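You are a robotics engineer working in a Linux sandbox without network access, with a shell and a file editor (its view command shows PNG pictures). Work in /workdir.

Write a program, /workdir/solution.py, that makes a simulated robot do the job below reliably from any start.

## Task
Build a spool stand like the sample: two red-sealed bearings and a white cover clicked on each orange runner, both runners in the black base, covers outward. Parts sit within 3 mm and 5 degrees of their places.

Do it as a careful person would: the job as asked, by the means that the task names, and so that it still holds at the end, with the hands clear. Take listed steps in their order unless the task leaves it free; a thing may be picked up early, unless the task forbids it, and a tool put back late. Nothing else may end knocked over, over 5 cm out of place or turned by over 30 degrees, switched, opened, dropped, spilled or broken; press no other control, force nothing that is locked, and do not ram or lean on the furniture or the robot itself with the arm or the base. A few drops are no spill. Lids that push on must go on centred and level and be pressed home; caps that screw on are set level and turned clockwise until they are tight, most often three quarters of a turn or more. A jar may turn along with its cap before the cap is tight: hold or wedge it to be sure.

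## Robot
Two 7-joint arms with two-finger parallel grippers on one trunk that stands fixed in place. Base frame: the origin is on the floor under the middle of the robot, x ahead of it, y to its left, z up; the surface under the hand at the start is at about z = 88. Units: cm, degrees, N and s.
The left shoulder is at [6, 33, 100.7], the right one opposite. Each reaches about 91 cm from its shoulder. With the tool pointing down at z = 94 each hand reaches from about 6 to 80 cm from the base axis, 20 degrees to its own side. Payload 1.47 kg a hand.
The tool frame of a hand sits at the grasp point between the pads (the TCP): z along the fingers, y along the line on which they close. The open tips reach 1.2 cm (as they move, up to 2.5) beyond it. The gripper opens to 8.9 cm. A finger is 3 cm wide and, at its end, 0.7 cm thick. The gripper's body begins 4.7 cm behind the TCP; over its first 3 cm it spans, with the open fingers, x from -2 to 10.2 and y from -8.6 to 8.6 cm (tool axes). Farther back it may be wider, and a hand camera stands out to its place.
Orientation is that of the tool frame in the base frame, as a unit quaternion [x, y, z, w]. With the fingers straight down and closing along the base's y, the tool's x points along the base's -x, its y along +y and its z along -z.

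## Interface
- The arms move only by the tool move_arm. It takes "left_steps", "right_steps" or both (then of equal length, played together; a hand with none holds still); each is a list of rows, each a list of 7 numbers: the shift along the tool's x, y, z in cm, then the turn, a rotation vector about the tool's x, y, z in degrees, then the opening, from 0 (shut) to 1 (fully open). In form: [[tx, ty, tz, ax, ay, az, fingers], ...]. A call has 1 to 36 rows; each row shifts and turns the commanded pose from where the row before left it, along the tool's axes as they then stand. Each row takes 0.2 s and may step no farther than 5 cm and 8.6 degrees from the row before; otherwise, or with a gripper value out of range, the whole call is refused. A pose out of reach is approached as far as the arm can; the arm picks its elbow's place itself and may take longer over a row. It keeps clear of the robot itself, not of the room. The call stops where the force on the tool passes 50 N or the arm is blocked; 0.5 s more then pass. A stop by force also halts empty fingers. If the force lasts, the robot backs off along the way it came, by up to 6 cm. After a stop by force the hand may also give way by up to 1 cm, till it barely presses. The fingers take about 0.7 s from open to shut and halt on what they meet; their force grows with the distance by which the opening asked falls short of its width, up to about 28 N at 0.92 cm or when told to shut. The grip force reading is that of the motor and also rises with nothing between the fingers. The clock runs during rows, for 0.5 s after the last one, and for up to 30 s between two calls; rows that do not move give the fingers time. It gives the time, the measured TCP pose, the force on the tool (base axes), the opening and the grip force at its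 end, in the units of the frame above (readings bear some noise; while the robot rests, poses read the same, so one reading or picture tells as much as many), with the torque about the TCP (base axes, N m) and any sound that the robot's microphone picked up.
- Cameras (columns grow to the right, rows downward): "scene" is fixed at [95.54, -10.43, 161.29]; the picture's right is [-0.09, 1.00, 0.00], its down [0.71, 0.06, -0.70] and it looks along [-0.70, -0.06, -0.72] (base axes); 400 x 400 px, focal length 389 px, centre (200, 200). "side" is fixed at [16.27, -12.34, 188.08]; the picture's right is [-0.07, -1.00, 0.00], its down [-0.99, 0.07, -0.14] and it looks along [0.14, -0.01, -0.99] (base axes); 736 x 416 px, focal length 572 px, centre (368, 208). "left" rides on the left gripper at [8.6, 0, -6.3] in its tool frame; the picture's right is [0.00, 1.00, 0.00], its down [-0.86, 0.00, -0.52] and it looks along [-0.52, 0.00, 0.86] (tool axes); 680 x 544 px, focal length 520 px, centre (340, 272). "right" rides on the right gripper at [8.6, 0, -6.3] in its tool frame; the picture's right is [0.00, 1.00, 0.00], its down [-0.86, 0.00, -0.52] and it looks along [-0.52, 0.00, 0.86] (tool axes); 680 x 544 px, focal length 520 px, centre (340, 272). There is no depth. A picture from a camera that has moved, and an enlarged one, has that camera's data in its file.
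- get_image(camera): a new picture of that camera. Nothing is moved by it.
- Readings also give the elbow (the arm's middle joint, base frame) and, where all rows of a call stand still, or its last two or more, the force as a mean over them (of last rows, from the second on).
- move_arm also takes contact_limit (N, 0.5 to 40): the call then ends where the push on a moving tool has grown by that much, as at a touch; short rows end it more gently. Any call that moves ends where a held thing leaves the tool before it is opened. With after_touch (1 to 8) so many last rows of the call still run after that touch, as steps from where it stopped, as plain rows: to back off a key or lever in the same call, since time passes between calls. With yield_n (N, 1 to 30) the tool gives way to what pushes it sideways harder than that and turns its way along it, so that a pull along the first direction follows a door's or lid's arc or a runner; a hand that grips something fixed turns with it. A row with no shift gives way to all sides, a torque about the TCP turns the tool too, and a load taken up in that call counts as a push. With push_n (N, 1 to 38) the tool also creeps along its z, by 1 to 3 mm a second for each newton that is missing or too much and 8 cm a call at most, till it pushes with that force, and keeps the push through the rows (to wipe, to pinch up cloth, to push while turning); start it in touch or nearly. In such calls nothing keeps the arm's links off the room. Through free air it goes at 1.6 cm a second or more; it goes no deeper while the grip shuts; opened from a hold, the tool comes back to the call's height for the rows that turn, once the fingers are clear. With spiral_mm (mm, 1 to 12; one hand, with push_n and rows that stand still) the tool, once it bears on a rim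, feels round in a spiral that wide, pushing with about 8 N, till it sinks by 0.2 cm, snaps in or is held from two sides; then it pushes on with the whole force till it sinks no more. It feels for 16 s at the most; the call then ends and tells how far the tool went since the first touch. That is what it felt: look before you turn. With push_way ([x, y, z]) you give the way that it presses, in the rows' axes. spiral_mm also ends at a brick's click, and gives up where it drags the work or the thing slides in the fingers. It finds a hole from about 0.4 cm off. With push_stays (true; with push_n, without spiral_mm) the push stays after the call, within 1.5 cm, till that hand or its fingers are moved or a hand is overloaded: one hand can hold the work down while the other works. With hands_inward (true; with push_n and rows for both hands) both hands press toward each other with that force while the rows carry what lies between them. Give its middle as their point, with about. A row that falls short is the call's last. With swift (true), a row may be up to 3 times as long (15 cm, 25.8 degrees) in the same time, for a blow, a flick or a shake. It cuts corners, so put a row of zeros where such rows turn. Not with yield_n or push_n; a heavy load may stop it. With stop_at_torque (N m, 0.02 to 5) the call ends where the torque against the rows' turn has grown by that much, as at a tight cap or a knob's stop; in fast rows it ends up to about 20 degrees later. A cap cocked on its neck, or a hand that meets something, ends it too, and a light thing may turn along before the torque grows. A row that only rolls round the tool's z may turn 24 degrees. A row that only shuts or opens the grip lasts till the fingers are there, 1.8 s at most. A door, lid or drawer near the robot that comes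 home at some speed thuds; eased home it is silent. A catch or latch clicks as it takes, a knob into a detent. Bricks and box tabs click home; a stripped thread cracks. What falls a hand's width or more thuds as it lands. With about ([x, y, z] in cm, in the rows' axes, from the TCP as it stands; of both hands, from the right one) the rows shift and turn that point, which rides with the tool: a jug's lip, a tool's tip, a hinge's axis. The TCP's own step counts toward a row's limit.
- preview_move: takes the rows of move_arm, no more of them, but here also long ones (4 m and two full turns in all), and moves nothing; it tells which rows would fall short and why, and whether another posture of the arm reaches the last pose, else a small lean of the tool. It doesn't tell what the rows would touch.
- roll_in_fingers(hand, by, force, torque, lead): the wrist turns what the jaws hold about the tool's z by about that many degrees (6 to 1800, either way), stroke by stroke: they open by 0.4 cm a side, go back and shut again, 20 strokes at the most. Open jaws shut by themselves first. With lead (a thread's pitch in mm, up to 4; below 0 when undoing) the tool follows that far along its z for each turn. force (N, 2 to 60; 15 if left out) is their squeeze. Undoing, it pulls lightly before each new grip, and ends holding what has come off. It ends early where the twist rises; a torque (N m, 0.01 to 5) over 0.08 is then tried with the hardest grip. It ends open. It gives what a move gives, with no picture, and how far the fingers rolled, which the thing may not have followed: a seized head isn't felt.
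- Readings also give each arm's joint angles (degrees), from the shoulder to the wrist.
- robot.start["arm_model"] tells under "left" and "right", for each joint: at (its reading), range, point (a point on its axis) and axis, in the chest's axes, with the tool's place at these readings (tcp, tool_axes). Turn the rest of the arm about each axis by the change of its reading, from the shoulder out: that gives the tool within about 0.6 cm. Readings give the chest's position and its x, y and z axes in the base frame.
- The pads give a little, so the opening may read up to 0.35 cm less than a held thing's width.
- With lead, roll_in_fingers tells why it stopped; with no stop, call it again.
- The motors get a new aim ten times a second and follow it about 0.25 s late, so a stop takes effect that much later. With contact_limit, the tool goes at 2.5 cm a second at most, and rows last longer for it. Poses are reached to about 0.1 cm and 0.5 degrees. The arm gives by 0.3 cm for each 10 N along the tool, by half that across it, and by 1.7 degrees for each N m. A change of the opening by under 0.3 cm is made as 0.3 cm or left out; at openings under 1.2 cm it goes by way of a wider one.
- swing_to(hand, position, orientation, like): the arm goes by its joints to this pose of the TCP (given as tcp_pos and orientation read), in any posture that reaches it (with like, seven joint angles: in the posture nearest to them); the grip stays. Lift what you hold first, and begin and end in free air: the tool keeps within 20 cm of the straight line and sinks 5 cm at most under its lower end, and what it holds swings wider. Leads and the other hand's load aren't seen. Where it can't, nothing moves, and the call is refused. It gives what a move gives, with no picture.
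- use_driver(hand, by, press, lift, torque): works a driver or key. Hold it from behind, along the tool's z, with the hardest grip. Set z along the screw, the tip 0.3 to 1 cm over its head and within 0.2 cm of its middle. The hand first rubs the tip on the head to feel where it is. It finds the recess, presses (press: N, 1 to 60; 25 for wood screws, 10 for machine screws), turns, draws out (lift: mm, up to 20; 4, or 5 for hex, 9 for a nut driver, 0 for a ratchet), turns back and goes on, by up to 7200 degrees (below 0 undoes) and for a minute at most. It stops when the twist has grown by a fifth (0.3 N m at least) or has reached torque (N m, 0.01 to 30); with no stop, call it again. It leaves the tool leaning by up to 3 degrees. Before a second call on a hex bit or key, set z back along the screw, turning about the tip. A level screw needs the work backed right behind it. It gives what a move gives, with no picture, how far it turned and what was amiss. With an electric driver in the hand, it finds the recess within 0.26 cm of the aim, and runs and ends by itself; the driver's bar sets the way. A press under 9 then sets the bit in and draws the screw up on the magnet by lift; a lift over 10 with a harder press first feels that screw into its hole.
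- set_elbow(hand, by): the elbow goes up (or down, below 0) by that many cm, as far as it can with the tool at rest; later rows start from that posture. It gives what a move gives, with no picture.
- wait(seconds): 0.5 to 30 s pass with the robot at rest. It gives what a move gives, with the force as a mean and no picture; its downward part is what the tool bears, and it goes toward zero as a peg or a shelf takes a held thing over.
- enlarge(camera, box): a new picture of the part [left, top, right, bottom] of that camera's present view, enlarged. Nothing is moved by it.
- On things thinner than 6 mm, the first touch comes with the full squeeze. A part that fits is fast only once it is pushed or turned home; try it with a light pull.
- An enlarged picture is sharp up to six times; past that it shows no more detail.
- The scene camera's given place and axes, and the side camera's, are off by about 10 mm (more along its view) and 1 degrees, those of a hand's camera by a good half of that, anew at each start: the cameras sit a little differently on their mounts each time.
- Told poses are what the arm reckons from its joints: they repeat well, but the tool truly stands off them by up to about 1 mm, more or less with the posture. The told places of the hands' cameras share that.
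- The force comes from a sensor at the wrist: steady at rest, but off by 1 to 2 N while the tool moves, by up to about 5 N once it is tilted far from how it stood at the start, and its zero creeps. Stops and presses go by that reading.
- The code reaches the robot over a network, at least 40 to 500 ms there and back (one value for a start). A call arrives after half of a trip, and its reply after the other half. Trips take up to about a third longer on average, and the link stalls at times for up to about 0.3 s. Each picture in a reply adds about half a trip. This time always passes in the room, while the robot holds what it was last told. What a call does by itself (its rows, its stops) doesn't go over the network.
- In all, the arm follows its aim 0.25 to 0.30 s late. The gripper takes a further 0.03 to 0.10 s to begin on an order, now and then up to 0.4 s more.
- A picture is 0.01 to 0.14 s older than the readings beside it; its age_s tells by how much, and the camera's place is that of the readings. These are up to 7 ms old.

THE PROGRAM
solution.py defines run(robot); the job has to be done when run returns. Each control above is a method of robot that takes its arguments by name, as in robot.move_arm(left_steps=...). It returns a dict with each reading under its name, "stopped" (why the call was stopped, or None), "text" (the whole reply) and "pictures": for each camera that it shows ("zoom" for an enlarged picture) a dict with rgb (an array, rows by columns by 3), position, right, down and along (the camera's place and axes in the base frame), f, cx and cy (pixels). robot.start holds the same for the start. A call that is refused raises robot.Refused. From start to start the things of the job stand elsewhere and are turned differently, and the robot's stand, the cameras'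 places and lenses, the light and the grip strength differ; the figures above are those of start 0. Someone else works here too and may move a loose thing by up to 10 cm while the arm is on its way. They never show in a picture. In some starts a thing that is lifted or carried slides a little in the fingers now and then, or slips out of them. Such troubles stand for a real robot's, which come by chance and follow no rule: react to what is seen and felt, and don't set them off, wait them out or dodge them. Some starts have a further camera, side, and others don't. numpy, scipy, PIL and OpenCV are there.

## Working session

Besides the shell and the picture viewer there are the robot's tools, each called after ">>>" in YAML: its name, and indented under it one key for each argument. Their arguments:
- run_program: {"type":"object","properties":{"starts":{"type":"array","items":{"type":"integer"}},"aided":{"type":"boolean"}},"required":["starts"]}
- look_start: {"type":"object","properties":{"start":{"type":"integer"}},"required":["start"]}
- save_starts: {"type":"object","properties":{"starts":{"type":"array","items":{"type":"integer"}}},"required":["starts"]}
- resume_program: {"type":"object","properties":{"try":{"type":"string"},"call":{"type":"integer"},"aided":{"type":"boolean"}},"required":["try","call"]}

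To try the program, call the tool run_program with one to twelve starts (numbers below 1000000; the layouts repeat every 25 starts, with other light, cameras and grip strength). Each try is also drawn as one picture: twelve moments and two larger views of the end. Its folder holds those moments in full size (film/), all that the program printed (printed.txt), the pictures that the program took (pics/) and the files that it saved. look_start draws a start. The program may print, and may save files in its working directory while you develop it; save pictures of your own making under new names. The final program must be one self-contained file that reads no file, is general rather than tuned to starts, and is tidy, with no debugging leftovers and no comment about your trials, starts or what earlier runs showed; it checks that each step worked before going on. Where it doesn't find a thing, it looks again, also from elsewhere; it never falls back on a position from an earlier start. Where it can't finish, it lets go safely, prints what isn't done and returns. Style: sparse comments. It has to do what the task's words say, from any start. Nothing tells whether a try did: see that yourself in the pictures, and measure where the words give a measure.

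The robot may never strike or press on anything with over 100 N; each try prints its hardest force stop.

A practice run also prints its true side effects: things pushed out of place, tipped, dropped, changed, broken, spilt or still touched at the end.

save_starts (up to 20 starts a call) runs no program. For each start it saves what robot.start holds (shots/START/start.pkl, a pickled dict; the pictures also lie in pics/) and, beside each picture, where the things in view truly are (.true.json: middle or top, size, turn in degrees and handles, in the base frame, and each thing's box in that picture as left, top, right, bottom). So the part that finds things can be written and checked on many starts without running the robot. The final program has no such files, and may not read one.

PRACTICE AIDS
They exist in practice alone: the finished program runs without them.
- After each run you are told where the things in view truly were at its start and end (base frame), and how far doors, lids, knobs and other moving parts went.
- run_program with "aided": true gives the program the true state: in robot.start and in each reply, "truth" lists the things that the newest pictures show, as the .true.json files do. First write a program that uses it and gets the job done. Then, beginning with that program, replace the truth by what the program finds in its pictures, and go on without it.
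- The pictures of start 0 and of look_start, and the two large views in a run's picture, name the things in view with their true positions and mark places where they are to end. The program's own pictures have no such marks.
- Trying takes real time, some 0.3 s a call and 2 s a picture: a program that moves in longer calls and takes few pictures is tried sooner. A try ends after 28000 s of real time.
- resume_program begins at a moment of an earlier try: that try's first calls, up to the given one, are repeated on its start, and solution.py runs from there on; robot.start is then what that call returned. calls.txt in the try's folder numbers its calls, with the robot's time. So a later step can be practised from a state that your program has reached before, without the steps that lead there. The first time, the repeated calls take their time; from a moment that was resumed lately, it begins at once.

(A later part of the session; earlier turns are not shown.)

>>> run_program:
  starts: [0,12,13,14,15,17,18,19,20,22,23,24]
  aided: true

```text
start 0: the program ran to its end; ended at 592 s after 344 calls; force stops 0; side effects: none; picture: runs/015_start0/film.png
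truly, at the start (base frame, cm): stand base middle [40.3, -16.2, 88.7], turned 86.0 degrees; runner middle [29.6, -0.4, 89.1], turned -116.0 degrees; red-sealed bearing middle [31.6, -43.3, 88.3], turned 8.0 degrees; red-sealed bearing middle [27.3, 17.2, 88.3], turned 62.0 degrees; runner middle [44.8, 10.0, 89.1], turned -91.0 degrees; red-sealed bearing middle [37.9, -1.5, 88.3], turned -121.0 degrees; red-sealed bearing middle [29.1, -14.8, 88.3], turned 55.0 degrees; runner cover middle [28.6, -24.6, 88.5], turned 41.0 degrees; runner cover middle [54.6, -18.4, 88.5], turned -14.0 degrees; spares case latch middle [55.6, 17.0, 96.5], slid to 0.0 (shut 0.0, open 2.6); spares case lid middle [61.6, 12.7, 97.7], turned to -0.0 degrees (shut 0.0, open 96.0); sample stand middle [40.7, -47.0, 90.8], turned -110.0 degrees; spares case middle [61.4, 12.9, 92.4], turned -125.0 degrees; printer door middle [74.3, -2.1, 105.3], turned to 57.1 degrees (shut 0.0, open 100.0); black fan duct middle [71.6, -9.7, 90.2], turned -99.0 degrees; printed pulley middle [64.5, -31.2, 88.5], turned -90.0 degrees
truly, at the end (base frame, cm): stand base middle [40.5, -16.1, 88.7], turned 87.0 degrees; runner middle [38.4, -15.9, 90.8], turned -93.0 degrees; red-sealed bearing middle [42.9, -12.0, 92.4], turned 87.0 degrees; red-sealed bearing middle [38.0, -20.1, 92.4], turned 87.0 degrees; runner middle [42.6, -16.2, 90.8], turned 87.0 degrees; red-sealed bearing middle [38.5, -11.7, 92.4], turned -93.0 degrees; red-sealed bearing middle [42.4, -20.4, 92.4], turned 86.0 degrees; runner cover middle [43.6, -16.2, 91.3], turned 87.0 degrees; runner cover middle [37.4, -15.9, 91.3], turned -93.0 degrees; sample stand middle [40.7, -47.0, 90.8], turned -110.0 degrees; spares case latch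 middle [55.6, 17.0, 96.5], slid to 0.0 (shut 0.0, open 2.6); steel parts dish middle [63.5, 36.5, 90.1], turned -90.0 degrees; spares case lid middle [61.6, 12.7, 97.7], turned to -0.0 degrees (shut 0.0, open 96.0); printed pulley middle [64.5, -31.2, 88.5], turned -90.0 degrees; spares case middle [61.4, 12.9, 92.4], turned -125.0 degrees; ball bearing middle [66.3, -40.4, 88.3], turned -90.0 degrees
truly, parts that move: spares case latch slides from 0 (shut) to 26 (open) mm: 0 at the start, 0 to 0 on the way, 0 at the end; spares case lid turns from 0 (shut) to 96 (open) degrees: -0 at the start, -0 to -0 on the way, -0 at the end; printer door turns from 0 (shut) to 100 (open) degrees: 57.1 at the start, 57.1 to 57.1 on the way, 57.1 at the end; bit case lid turns from 0 (shut) to 110 (open) degrees: -0 at the start, -0 to -0 on the way, -0 at the end
cwd 015_start0
Setback: a bearing slipped out of the right hand.
JUDGE [[0.11, 0.06], [0.07, 0.06], [0.06, 0.17, 0.12, 0.06]]
calls 343 cpu 68

start 12: the program ran to its end; ended at 594 s after 295 calls; force stops 1, the hardest at 50 N; side effects: none; picture: runs/015_start12/film.png
truly, at the start (base frame, cm): stand base middle [77.3, -16.0, 88.7], turned 125.0 degrees; runner middle [53.7, 10.1, 89.1], turned -75.0 degrees; red-sealed bearing middle [58.1, -6.7, 88.3], turned 3.0 degrees; red-sealed bearing middle [51.1, -5.9, 88.3], turned -178.0 degrees; runner middle [64.3, 5.0, 89.1], turned -116.0 degrees; red-sealed bearing middle [70.6, -32.1, 88.3], turned 117.0 degrees; red-sealed bearing middle [64.1, -5.9, 88.3], turned 72.0 degrees; runner cover middle [55.2, -15.8, 88.5], turned -169.0 degrees; runner cover middle [59.3, -30.1, 88.5], turned -114.0 degrees
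truly, at the end (base frame, cm): stand base middle [65.4, -17.9, 88.7], turned 125.0 degrees; runner middle [67.0, -16.7, 90.8], turned 125.0 degrees; red-sealed bearing middle [64.7, -13.2, 92.4], turned 125.0 degrees; red-sealed bearing middle [69.5, -20.1, 92.4], turned -55.0 degrees; runner middle [63.7, -19.1, 90.8], turned -55.0 degrees; red-sealed bearing middle [66.0, -22.6, 92.4], turned 125.0 degrees; red-sealed bearing middle [61.2, -15.7, 92.4], turned 125.0 degrees; runner cover middle [67.9, -16.1, 91.3], turned 125.0 degrees; runner cover middle [62.8, -19.7, 91.3], turned -55.0 degrees
truly, parts that move: printer door turns from 0 (shut) to 100 (open) degrees: 57.1 at the start, 57.1 to 57.1 on the way, 57.1 at the end; spares case lid turns from 0 (shut) to 96 (open) degrees: -0 at the start, -0 to -0 on the way, -0 at the end; spares case latch slides from 0 (shut) to 26 (open) mm: 0 at the start, 0 to 0 on the way, 0 at the end; lamp key slides from 0 (shut) to 2 (open) mm: -0 at the start, -0 to -0 on the way, -0 at the end
cwd 015_start12
JUDGE [[0.09, 0.04], [0.06, 0.08], [0.07, 0.1, 0.08, 0.06]]
calls 294 cpu 55

start 13: the program ran to its end; ended at 558 s after 304 calls; force stops 0; side effects: none; picture: runs/015_start13/film.png
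truly, at the start (base frame, cm): stand base middle [69.2, -8.4, 88.7], turned -59.0 degrees; runner middle [52.8, 10.7, 89.1], turned -50.0 degrees; red-sealed bearing middle [58.3, -7.3, 88.3], turned -62.0 degrees; red-sealed bearing middle [57.3, -0.7, 88.3], turned 63.0 degrees; runner middle [66.6, 7.2, 89.1], turned -48.0 degrees; red-sealed bearing middle [55.4, -14.7, 88.3], turned -50.0 degrees; red-sealed bearing middle [49.3, -9.8, 88.3], turned -150.0 degrees; runner cover middle [55.9, -23.6, 88.5], turned -91.0 degrees; runner cover middle [69.4, -23.0, 88.5], turned 8.0 degrees; sample stand middle [62.6, -38.0, 90.8], turned -139.0 degrees
truly, at the end (base frame, cm): stand base middle [63.1, -11.7, 88.7], turned -59.0 degrees; runner middle [61.3, -12.8, 90.8], turned -59.0 degrees; red-sealed bearing middle [63.4, -16.5, 92.4], turned -59.0 degrees; red-sealed bearing middle [59.1, -9.2, 92.4], turned -59.0 degrees; runner middle [64.8, -10.7, 90.8], turned 121.0 degrees; red-sealed bearing middle [62.8, -7.1, 92.4], turned 121.0 degrees; red-sealed bearing middle [67.1, -14.2, 92.4], turned -59.0 degrees; runner cover middle [60.4, -13.3, 91.3], turned -59.0 degrees; runner cover middle [65.8, -10.2, 91.3], turned 121.0 degrees; blue plug middle [54.7, 49.9, 88.5], turned -90.0 degrees; sample stand middle [62.6, -38.0, 90.8], turned -139.0 degrees
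truly, parts that move: spares case latch slides from 0 (shut) to 26 (open) mm: 0 at the start, 0 to 0 on the way, 0 at the end; spares case lid turns from 0 (shut) to 96 (open) degrees: -0 at the start, -0 to -0 on the way, -0 at the end; printer door turns from 0 (shut) to 100 (open) degrees: 57.1 at the start, 57.1 to 57.1 on the way, 57.1 at the end
cwd 015_start13
JUDGE [[0.07, 0.09], [0.06, 0.11], [0.1, 0.05, 0.13, 0.05]]
calls 303 cpu 61

start 14: the program ran to its end; ended at 618 s after 289 calls; force stops 0; side effects: none; picture: runs/015_start14/film.png
truly, at the start (base frame, cm): stand base middle [59.1, -8.2, 88.7], turned -3.0 degrees; runner middle [37.0, -0.7, 89.1], turned -104.0 degrees; red-sealed bearing middle [29.9, 12.1, 88.3], turned -54.0 degrees; red-sealed bearing middle [42.2, -31.0, 88.3], turned -40.0 degrees; runner middle [47.9, 0.7, 89.1], turned -81.0 degrees; red-sealed bearing middle [44.8, -18.9, 88.3], turned 104.0 degrees; red-sealed bearing middle [49.6, -9.5, 88.3], turned 141.0 degrees; runner cover middle [32.9, -28.3, 88.5], turned 99.0 degrees; runner cover middle [57.1, -21.3, 88.5], turned 39.0 degrees; spares case latch middle [60.6, 22.0, 96.5], slid to 0.0 (shut 0.0, open 2.6); spares case lid middle [66.6, 17.7, 97.7], turned to -0.0 degrees (shut 0.0, open 96.0); sample stand middle [50.4, -38.4, 90.8], turned -90.0 degrees; spares case middle [66.4, 17.9, 92.4], turned -125.0 degrees; printer door middle [79.3, 2.9, 105.3], turned to 57.1 degrees (shut 0.0, open 100.0)
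truly, at the end (base frame, cm): stand base middle [59.2, -8.0, 88.7], turned -3.0 degrees; runner middle [59.3, -6.0, 90.8], turned 178.0 degrees; red-sealed bearing middle [63.5, -6.0, 92.4], turned 178.0 degrees; red-sealed bearing middle [63.3, -10.3, 92.4], turned 178.0 degrees; runner middle [59.1, -10.0, 90.8], turned -3.0 degrees; red-sealed bearing middle [54.9, -9.9, 92.4], turned -2.0 degrees; red-sealed bearing middle [55.1, -5.7, 92.4], turned 178.0 degrees; runner cover middle [59.4, -4.9, 91.3], turned 178.0 degrees; runner cover middle [59.1, -11.1, 91.3], turned -3.0 degrees; sample stand middle [50.4, -38.4, 90.8], turned -90.0 degrees; spares case latch middle [60.6, 22.0, 96.5], slid to 0.0 (shut 0.0, open 2.6); spares case lid middle [66.6, 17.7, 97.7], turned to -0.0 degrees (shut 0.0, open 96.0)
truly, parts that move: spares case latch slides from 0 (shut) to 26 (open) mm: 0 at the start, 0 to 0 on the way, 0 at the end; spares case lid turns from 0 (shut) to 96 (open) degrees: -0 at the start, -0 to -0 on the way, -0 at the end; printer door turns from 0 (shut) to 100 (open) degrees: 57.1 at the start, 57.1 to 57.1 on the way, 57.1 at the end; upper lamp neck turns from -25 (shut) to 25 (open) degrees: 0 at the start, 0 to 0 on the way, 0 at the end; black screwdriver trigger slides from 0 (shut) to 5 (open) mm: -0 at the start, -0 to -0 on the way, -0 at the end; lamp key slides from 0 (shut) to 2 (open) mm: -0 at the start, -0 to -0 on the way, -0 at the end; bit case lid turns from 0 (shut) to 110 (open) degrees: -0 at the start, -0 to -0 on the way, -0 at the end
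cwd 015_start14
JUDGE [[0.06, 0.06], [0.06, 0.07], [0.09, 0.08, 0.06, 0.08]]
calls 287 cpu 59

start 15: the program ran to its end; ended at 618 s after 275 calls; force stops 0; side effects: none; picture: runs/015_start15/film.png
truly, at the start (base frame, cm): stand base middle [71.0, -17.6, 88.7], turned -25.0 degrees; runner middle [49.3, -2.0, 89.1], turned 116.0 degrees; red-sealed bearing middle [57.1, -9.7, 88.3], turned -14.0 degrees; red-sealed bearing middle [51.4, -20.6, 88.3], turned 94.0 degrees; runner middle [59.6, 0.4, 89.1], turned -87.0 degrees; red-sealed bearing middle [65.4, -7.0, 88.3], turned 28.0 degrees; red-sealed bearing middle [66.5, -31.3, 88.3], turned 120.0 degrees; runner cover middle [50.4, -33.6, 88.5], turned -103.0 degrees; runner cover middle [60.8, -32.7, 88.5], turned -93.0 degrees
truly, at the end (base frame, cm): stand base middle [65.1, -18.1, 88.7], turned -25.0 degrees; runner middle [66.0, -16.3, 90.8], turned 155.0 degrees; red-sealed bearing middle [69.9, -17.9, 92.4], turned 155.0 degrees; red-sealed bearing middle [62.3, -14.4, 92.4], turned 155.0 degrees; runner middle [64.3, -20.0, 90.8], turned -25.0 degrees; red-sealed bearing middle [60.5, -18.4, 92.4], turned 155.0 degrees; red-sealed bearing middle [68.1, -21.9, 92.4], turned 155.0 degrees; runner cover middle [66.5, -15.3, 91.3], turned 155.0 degrees; runner cover middle [63.9, -21.0, 91.3], turned -25.0 degrees; blue plug middle [49.7, 39.9, 88.5], turned -90.0 degrees; sample stand middle [64.3, -50.6, 90.8], turned -130.0 degrees
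truly, parts that move: printer door turns from 0 (shut) to 100 (open) degrees: 57.1 at the start, 57.1 to 57.1 on the way, 57.1 at the end; spares case lid turns from 0 (shut) to 96 (open) degrees: -0 at the start, -0 to -0 on the way, -0 at the end; spares case latch slides from 0 (shut) to 26 (open) mm: 0 at the start, 0 to 0 on the way, 0 at the end
cwd 015_start15
JUDGE [[0.07, 0.08], [0.1, 0.15], [0.09, 0.13, 0.19, 0.12]]
calls 274 cpu 55

start 17: the program ran to its end; ended at 557 s after 287 calls; force stops 0; side effects: none; picture: runs/015_start17/film.png
truly, at the start (base frame, cm): stand base middle [45.7, -5.3, 88.7], turned -87.0 degrees; runner middle [34.2, 10.8, 89.1], turned -149.0 degrees; red-sealed bearing middle [57.3, -1.4, 88.3], turned 60.0 degrees; red-sealed bearing middle [50.7, 4.2, 88.3], turned 42.0 degrees; runner middle [48.6, 15.2, 89.1], turned -86.0 degrees; red-sealed bearing middle [32.0, -21.3, 88.3], turned 166.0 degrees; red-sealed bearing middle [33.8, -12.5, 88.3], turned -54.0 degrees; runner cover middle [40.4, -22.4, 88.5], turned 179.0 degrees; runner cover middle [56.8, -21.5, 88.5], turned 164.0 degrees; spares case latch middle [60.6, 22.0, 96.5], slid to 0.0 (shut 0.0, open 2.6); spares case lid middle [66.6, 17.7, 97.7], turned to -0.0 degrees (shut 0.0, open 96.0); sample stand middle [47.6, -37.4, 90.8], turned -99.0 degrees; spares case middle [66.4, 17.9, 92.4], turned -125.0 degrees; printer door middle [79.3, 2.9, 105.3], turned to 57.1 degrees (shut 0.0, open 100.0)
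truly, at the end (base frame, cm): stand base middle [46.0, -5.1, 88.7], turned -87.0 degrees; runner middle [43.9, -5.3, 90.8], turned -87.0 degrees; red-sealed bearing middle [44.0, -9.5, 92.4], turned -87.0 degrees; red-sealed bearing middle [47.9, -0.8, 92.4], turned 93.0 degrees; runner middle [48.0, -5.0, 90.8], turned 93.0 degrees; red-sealed bearing middle [48.4, -9.2, 92.4], turned 93.0 degrees; red-sealed bearing middle [43.6, -1.1, 92.4], turned -87.0 degrees; runner cover middle [49.1, -5.0, 91.3], turned 93.0 degrees; runner cover middle [42.8, -5.3, 91.3], turned -87.0 degrees; blue plug middle [34.7, 49.9, 88.5], turned -90.0 degrees; sample stand middle [47.6, -37.4, 90.8], turned -99.0 degrees; spares case latch middle [60.6, 22.0, 96.5], slid to 0.0 (shut 0.0, open 2.6); spares case lid middle [66.6, 17.7, 97.7], turned to -0.0 degrees (shut 0.0, open 96.0)
truly, parts that move: spares case latch slides from 0 (shut) to 26 (open) mm: 0 at the start, 0 to 0 on the way, 0 at the end; spares case lid turns from 0 (shut) to 96 (open) degrees: -0 at the start, -0 to -0 on the way, -0 at the end; printer door turns from 0 (shut) to 100 (open) degrees: 57.1 at the start, 57.1 to 57.1 on the way, 57.1 at the end; left belt tension knob turns from 0 (shut) to 180 (open) degrees: 180 at the start, 180 to 180 on the way, 180 at the end
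cwd 015_start17
JUDGE [[0.11, 0.06], [0.07, 0.12], [0.12, 0.06, 0.06, 0.11]]
calls 286 cpu 66

start 18: the program ran to its end; ended at 642 s after 316 calls; force stops 0; side effects: none; picture: runs/015_start18/film.png
truly, at the start (base frame, cm): stand base middle [47.6, -10.5, 88.7], turned 89.0 degrees; runner middle [33.7, 5.9, 89.1], turned -95.0 degrees; red-sealed bearing middle [63.5, -6.9, 88.3], turned 51.0 degrees; red-sealed bearing middle [37.1, 17.0, 88.3], turned 127.0 degrees; runner middle [49.6, 7.5, 89.1], turned -91.0 degrees; red-sealed bearing middle [42.8, 2.5, 88.3], turned 47.0 degrees; red-sealed bearing middle [56.4, -6.6, 88.3], turned -179.0 degrees; runner cover middle [37.7, -20.9, 88.5], turned 83.0 degrees; runner cover middle [50.5, -26.5, 88.5], turned -63.0 degrees; spares case latch middle [60.6, 22.0, 96.5], slid to 0.0 (shut 0.0, open 2.6); spares case lid middle [66.6, 17.7, 97.7], turned to -0.0 degrees (shut 0.0, open 96.0); sample stand middle [49.9, -41.6, 90.8], turned -130.0 degrees; spares case middle [66.4, 17.9, 92.4], turned -125.0 degrees
truly, at the end (base frame, cm): stand base middle [47.4, -10.3, 88.7], turned 90.0 degrees; runner middle [45.3, -10.3, 90.8], turned -90.0 degrees; red-sealed bearing middle [49.6, -6.1, 92.4], turned 90.0 degrees; red-sealed bearing middle [45.2, -14.5, 92.4], turned -90.0 degrees; runner middle [49.5, -10.3, 90.8], turned 90.0 degrees; red-sealed bearing middle [45.2, -6.1, 92.4], turned 90.0 degrees; red-sealed bearing middle [49.6, -14.5, 92.4], turned 89.0 degrees; runner cover middle [44.2, -10.3, 91.3], turned -90.0 degrees; runner cover middle [50.5, -10.3, 91.3], turned 90.0 degrees; blue plug middle [34.7, 49.9, 88.5], turned -90.0 degrees; sample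 stand middle [49.9, -41.6, 90.8], turned -130.0 degrees; spares case latch middle [60.6, 22.0, 96.5], slid to 0.0 (shut 0.0, open 2.6); spares case lid middle [66.6, 17.7, 97.7], turned to -0.0 degrees (shut 0.0, open 96.0)
truly, parts that move: spares case latch slides from 0 (shut) to 26 (open) mm: 0 at the start, 0 to 0 on the way, 0 at the end; spares case lid turns from 0 (shut) to 96 (open) degrees: -0 at the start, -0 to -0 on the way, -0 at the end; printer door turns from 0 (shut) to 100 (open) degrees: 57.1 at the start, 57.1 to 57.1 on the way, 57.1 at the end; black screwdriver trigger slides from 0 (shut) to 5 (open) mm: -0 at the start, -0 to -0 on the way, -0 at the end; bit case lid turns from 0 (shut) to 110 (open) degrees: -0 at the start, -0 to -0 on the way, -0 at the end
cwd 015_start18
Setback: a cover slipped out of the right hand.
Setback: a cover has moved.
JUDGE [[0.06, 0.06], [0.11, 0.04], [0.07, 0.07, 0.07, 0.07]]
calls 315 cpu 68

start 19: the program ran to its end; ended at 602 s after 329 calls; force stops 0; side effects: none; picture: runs/015_start19/film.png
truly, at the start (base frame, cm): stand base middle [54.1, -12.5, 88.7], turned 8.0 degrees; runner middle [34.7, 20.4, 89.1], turned 120.0 degrees; red-sealed bearing middle [48.9, 1.9, 88.3], turned 128.0 degrees; red-sealed bearing middle [32.8, -8.5, 88.3], turned -9.0 degrees; runner middle [49.0, 12.1, 89.1], turned -99.0 degrees; red-sealed bearing middle [37.1, -3.2, 88.3], turned 149.0 degrees; red-sealed bearing middle [41.3, 2.4, 88.3], turned -110.0 degrees; runner cover middle [36.0, -18.3, 88.5], turned -90.0 degrees; runner cover middle [51.9, -22.6, 88.5], turned 172.0 degrees; spares case latch middle [60.6, 22.0, 96.5], slid to 0.0 (shut 0.0, open 2.6);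 sample stand middle [46.3, -40.7, 90.8], turned -111.0 degrees; spares case lid middle [66.6, 17.7, 97.7], turned to -0.0 degrees (shut 0.0, open 96.0); spares case middle [66.4, 17.9, 92.4], turned -125.0 degrees; printer door middle [79.3, 2.9, 105.3], turned to 57.1 degrees (shut 0.0, open 100.0)
truly, at the end (base frame, cm): stand base middle [54.2, -12.4, 88.7], turned 8.0 degrees; runner middle [53.9, -10.3, 90.8], turned -172.0 degrees; red-sealed bearing middle [49.7, -10.8, 92.4], turned -172.0 degrees; red-sealed bearing middle [50.3, -15.0, 92.4], turned -172.0 degrees; runner middle [54.5, -14.4, 90.8], turned 8.0 degrees; red-sealed bearing middle [58.6, -13.9, 92.4], turned -172.0 degrees; red-sealed bearing middle [58.0, -9.6, 92.4], turned 8.0 degrees; runner cover middle [53.7, -9.3, 91.3], turned -172.0 degrees; runner cover middle [54.6, -15.4, 91.3], turned 8.0 degrees; sample stand middle [46.3, -40.7, 90.8], turned -111.0 degrees; spares case latch middle [60.6, 22.0, 96.5], slid to 0.0 (shut 0.0, open 2.6); spares case lid middle [66.6, 17.7, 97.7], turned to -0.0 degrees (shut 0.0, open 96.0)
truly, parts that move: spares case latch slides from 0 (shut) to 26 (open) mm: 0 at the start, 0 to 0 on the way, 0 at the end; spares case lid turns from 0 (shut) to 96 (open) degrees: -0 at the start, -0 to -0 on the way, -0 at the end; printer door turns from 0 (shut) to 100 (open) degrees: 57.1 at the start, 57.1 to 57.1 on the way, 57.1 at the end; lower lamp neck turns from -60 (shut) to 60 (open) degrees: 0 at the start, 0 to 0 on the way, 0 at the end; lamp key slides from 0 (shut) to 2 (open) mm: -0 at the start, -0 to -0 on the way, -0 at the end; bit case lid turns from 0 (shut) to 110 (open) degrees: -0 at the start, -0 to -0 on the way, -0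 at the end; black screwdriver trigger slides from 0 (shut) to 5 (open) mm: -0 at the start, -0 to -0 on the way, -0 at the end
cwd 015_start19
Setback: a bearing slipped out of the right hand.
Setback: a cover slipped out of the right hand.
JUDGE [[0.08, 0.04], [0.08, 0.09], [0.08, 0.13, 0.1, 0.12]]
calls 328 cpu 66

start 20: the program ran to its end; ended at 581 s after 315 calls; force stops 1, the hardest at 50 N; side effects: none; picture: runs/015_start20/film.png
truly, at the start (base frame, cm): stand base middle [70.2, -13.6, 88.7], turned -139.0 degrees; runner middle [51.9, 22.5, 89.1], turned -28.0 degrees; red-sealed bearing middle [60.6, -2.0, 88.3], turned -63.0 degrees; red-sealed bearing middle [51.8, 4.1, 88.3], turned 118.0 degrees; runner middle [60.4, 9.1, 89.1], turned -72.0 degrees; red-sealed bearing middle [54.9, -2.5, 88.3], turned 76.0 degrees; red-sealed bearing middle [67.1, -26.1, 88.3], turned -46.0 degrees; runner cover middle [50.4, -26.2, 88.5], turned -83.0 degrees; runner cover middle [57.0, -23.7, 88.5], turned -86.0 degrees; sample stand middle [53.2, -41.2, 90.8], turned -130.0 degrees
truly, at the end (base frame, cm): stand base middle [65.1, -17.9, 88.7], turned -139.0 degrees; runner middle [63.7, -16.4, 90.8], turned -139.0 degrees; red-sealed bearing middle [63.3, -22.3, 92.4], turned 41.0 degrees; red-sealed bearing middle [66.8, -13.5, 92.4], turned 41.0 degrees; runner middle [66.4, -19.5, 90.8], turned 41.0 degrees; red-sealed bearing middle [60.5, -19.1, 92.4], turned 41.0 degrees; red-sealed bearing middle [69.6, -16.7, 92.4], turned 41.0 degrees; runner cover middle [67.1, -20.3, 91.3], turned 41.0 degrees; runner cover middle [63.0, -15.6, 91.3], turned -139.0 degrees; sample stand middle [53.2, -41.2, 90.8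], turned -130.0 degrees
truly, parts that move: spares case latch slides from 0 (shut) to 26 (open) mm: 0 at the start, 0 to 0 on the way, 0 at the end; spares case lid turns from 0 (shut) to 96 (open) degrees: -0 at the start, -0 to -0 on the way, -0 at the end; printer door turns from 0 (shut) to 100 (open) degrees: 57.1 at the start, 57.1 to 57.1 on the way, 57.1 at the end; lamp key slides from 0 (shut) to 2 (open) mm: -0 at the start, -0 to -0 on the way, -0 at the end; black screwdriver trigger slides from 0 (shut) to 5 (open) mm: -0 at the start, -0 to -0 on the way, -0 at the end; lower lamp neck turns from -60 (shut) to 60 (open) degrees: 0 at the start, 0 to 0 on the way, 0 at the end
cwd 015_start20
JUDGE [[0.08, 0.08], [0.08, 0.09], [0.06, 0.09, 0.08, 0.12]]
calls 314 cpu 58

start 22: the program ran to its end; ended at 638 s after 319 calls; force stops 0; side effects: none; picture: runs/015_start22/film.png
truly, at the start (base frame, cm): stand base middle [63.4, -5.4, 88.7], turned 93.0 degrees; runner middle [45.2, 1.5, 89.1], turned -56.0 degrees; red-sealed bearing middle [42.5, -17.1, 88.3], turned -26.0 degrees; red-sealed bearing middle [40.8, -29.0, 88.3], turned 121.0 degrees; runner middle [56.9, 14.0, 89.1], turned -106.0 degrees; red-sealed bearing middle [43.7, -8.5, 88.3], turned -9.0 degrees; red-sealed bearing middle [41.7, 11.5, 88.3], turned -118.0 degrees; runner cover middle [65.1, -21.1, 88.5], turned 94.0 degrees; runner cover middle [52.7, -22.3, 88.5], turned -50.0 degrees; spares case latch middle [70.6, 22.0, 96.5], slid to 0.0 (shut 0.0, open 2.6); sample stand middle [51.1, -42.3, 90.8], turned -119.0 degrees; spares case lid middle [76.6, 17.7, 97.7], turned to -0.0 degrees (shut 0.0, open 96.0); spares case middle [76.4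, 17.9, 92.4], turned -125.0 degrees
truly, at the end (base frame, cm): stand base middle [63.6, -5.3, 88.7], turned 93.0 degrees; runner middle [61.5, -5.4, 90.8], turned -86.0 degrees; red-sealed bearing middle [65.5, -0.9, 92.4], turned -86.0 degrees; red-sealed bearing middle [66.0, -9.3, 92.4], turned -86.0 degrees; runner middle [65.6, -5.1, 90.8], turned 94.0 degrees; red-sealed bearing middle [61.2, -1.2, 92.4], turned 93.0 degrees; red-sealed bearing middle [61.7, -9.6, 92.4], turned 94.0 degrees; runner cover middle [66.7, -5.0, 91.3], turned 94.0 degrees; runner cover middle [60.5, -5.5, 91.3], turned -86.0 degrees; sample stand middle [51.1, -42.3, 90.8], turned -119.0 degrees
truly, parts that move: spares case latch slides from 0 (shut) to 26 (open) mm: 0 at the start, 0 to 0 on the way, 0 at the end; spares case lid turns from 0 (shut) to 96 (open) degrees: -0 at the start, -0 to -0 on the way, -0 at the end; upper lamp neck turns from -25 (shut) to 25 (open) degrees: 0 at the start, 0 to 0 on the way, 0 at the end; lower lamp neck turns from -60 (shut) to 60 (open) degrees: 0 at the start, 0 to 0 on the way, 0 at the end; printer door turns from 0 (shut) to 100 (open) degrees: 57.1 at the start, 57.1 to 57.1 on the way, 57.1 at the end; lamp key slides from 0 (shut) to 2 (open) mm: -0 at the start, -0 to -0 on the way, -0 at the end; bit case lid turns from 0 (shut) to 110 (open) degrees: -0 at the start, -0 to -0 on the way, -0 at the end; black screwdriver trigger slides from 0 (shut) to 5 (open) mm: -0 at the start, -0 to -0 on the way, -0 at the end
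cwd 015_start22
Setback: a bearing slipped out of the left hand.
JUDGE [[0.06, 0.11], [0.14, 0.06], [0.1, 0.11, 0.06, 0.06]]
calls 318 cpu 64

start 23: the program ran to its end; ended at 718 s after 336 calls; force stops 0; side effects: none; picture: runs/015_start23/film.png
truly, at the start (base frame, cm): stand base middle [70.7, -29.6, 88.7], turned -175.0 degrees; runner middle [50.5, -3.0, 89.1], turned 88.0 degrees; red-sealed bearing middle [55.2, -13.5, 88.3], turned -4.0 degrees; red-sealed bearing middle [56.5, 16.2, 88.3], turned -140.0 degrees; runner middle [62.9, 3.4, 89.1], turned -78.0 degrees; red-sealed bearing middle [56.9, -7.9, 88.3], turned 54.0 degrees; red-sealed bearing middle [57.5, -24.8, 88.3], turned -23.0 degrees; runner cover middle [66.2, -14.0, 88.5], turned -170.0 degrees; runner cover middle [54.9, -30.8, 88.5], turned -174.0 degrees; sample stand middle [59.9, -45.1, 90.8], turned -144.0 degrees; spares case latch middle [75.6, 17.0, 96.5], slid to 0.0 (shut 0.0, open 2.6)
truly, at the end (base frame, cm): stand base middle [71.0, -31.7, 88.7], turned -177.0 degrees; runner middle [71.0, -29.7, 90.8], turned -177.0 degrees; red-sealed bearing middle [66.8, -29.7, 92.4], turned -177.0 degrees; red-sealed bearing middle [67.0, -34.1, 92.4], turned -177.0 degrees; runner middle [71.2, -33.8, 90.8], turned 3.0 degrees; red-sealed bearing middle [75.1, -29.3, 92.4], turned -177.0 degrees; red-sealed bearing middle [75.4, -33.7, 92.4], turned 3.0 degrees; runner cover middle [70.9, -28.6, 91.3], turned -177.0 degrees; runner cover middle [71.2, -34.9, 91.3], turned 3.0 degrees; blue plug middle [49.7, 44.9, 88.5], turned -90.0 degrees; sample stand middle [59.9, -45.1, 90.8], turned -144.0 degrees
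truly, parts that move: spares case latch slides from 0 (shut) to 26 (open) mm: 0 at the start, 0 to 0 on the way, 0 at the end; printer door turns from 0 (shut) to 100 (open) degrees: 57.1 at the start, 57.1 to 57.1 on the way, 57.1 at the end; spares case lid turns from 0 (shut) to 96 (open) degrees: -0 at the start, -0 to -0 on the way, -0 at the end; black screwdriver trigger slides from 0 (shut) to 5 (open) mm: -0 at the start, -0 to -0 on the way, -0 at the end; lower lamp neck turns from -60 (shut) to 60 (open) degrees: 0 at the start, 0 to 0 on the way, 0 at the end
cwd 015_start23
Setback: the right hand met something on its way.
JUDGE [[0.12, 0.11], [0.07, 0.12], [0.15, 0.11, 0.06, 0.12]]
calls 335 cpu 75

start 24: the program ran to its end; ended at 601 s after 327 calls; force stops 0; side effects: none; picture: runs/015_start24/film.png
truly, at the start (base frame, cm): stand base middle [72.3, -9.7, 88.7], turned -7.0 degrees; runner middle [55.5, 14.1, 89.1], turned -82.0 degrees; red-sealed bearing middle [61.0, -3.1, 88.3], turned -98.0 degrees; red-sealed bearing middle [61.5, -12.1, 88.3], turned -38.0 degrees; runner middle [66.6, 9.4, 89.1], turned -110.0 degrees; red-sealed bearing middle [51.4, -18.7, 88.3], turned 55.0 degrees; red-sealed bearing middle [64.9, -18.4, 88.3], turned 166.0 degrees; runner cover middle [56.3, -28.2, 88.5], turned -117.0 degrees; runner cover middle [71.6, -24.9, 88.5], turned 113.0 degrees
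truly, at the end (base frame, cm): stand base middle [63.4, -13.9, 88.7], turned -7.0 degrees; runner middle [63.2, -15.9, 90.8], turned -7.0 degrees; red-sealed bearing middle [59.0, -15.5, 92.4], turned -7.0 degrees; red-sealed bearing middle [67.4, -16.5, 92.4], turned -7.0 degrees; runner middle [63.7, -11.9, 90.8], turned 174.0 degrees; red-sealed bearing middle [67.9, -12.2, 92.4], turned -6.0 degrees; red-sealed bearing middle [59.5, -11.3, 92.4], turned 174.0 degrees; runner cover middle [63.1, -17.0, 91.3], turned -7.0 degrees; runner cover middle [63.8, -10.8, 91.3], turned 174.0 degrees; blue plug middle [54.7, 44.9, 88.5], turned -90.0 degrees
truly, parts that move: printer door turns from 0 (shut) to 100 (open) degrees: 57.1 at the start, 57.1 to 57.1 on the way, 57.1 at the end; spares case latch slides from 0 (shut) to 26 (open) mm: 0 at the start, 0 to 0 on the way, 0 at the end; spares case lid turns from 0 (shut) to 96 (open) degrees: -0 at the start, -0 to -0 on the way, -0 at the end; black screwdriver trigger slides from 0 (shut) to 5 (open) mm: -0 at the start, -0 to -0 on the way, -0 at the end
cwd 015_start24
JUDGE [[0.07, 0.07], [0.09, 0.05], [0.07, 0.1, 0.11, 0.07]]
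calls 326 cpu 58
```

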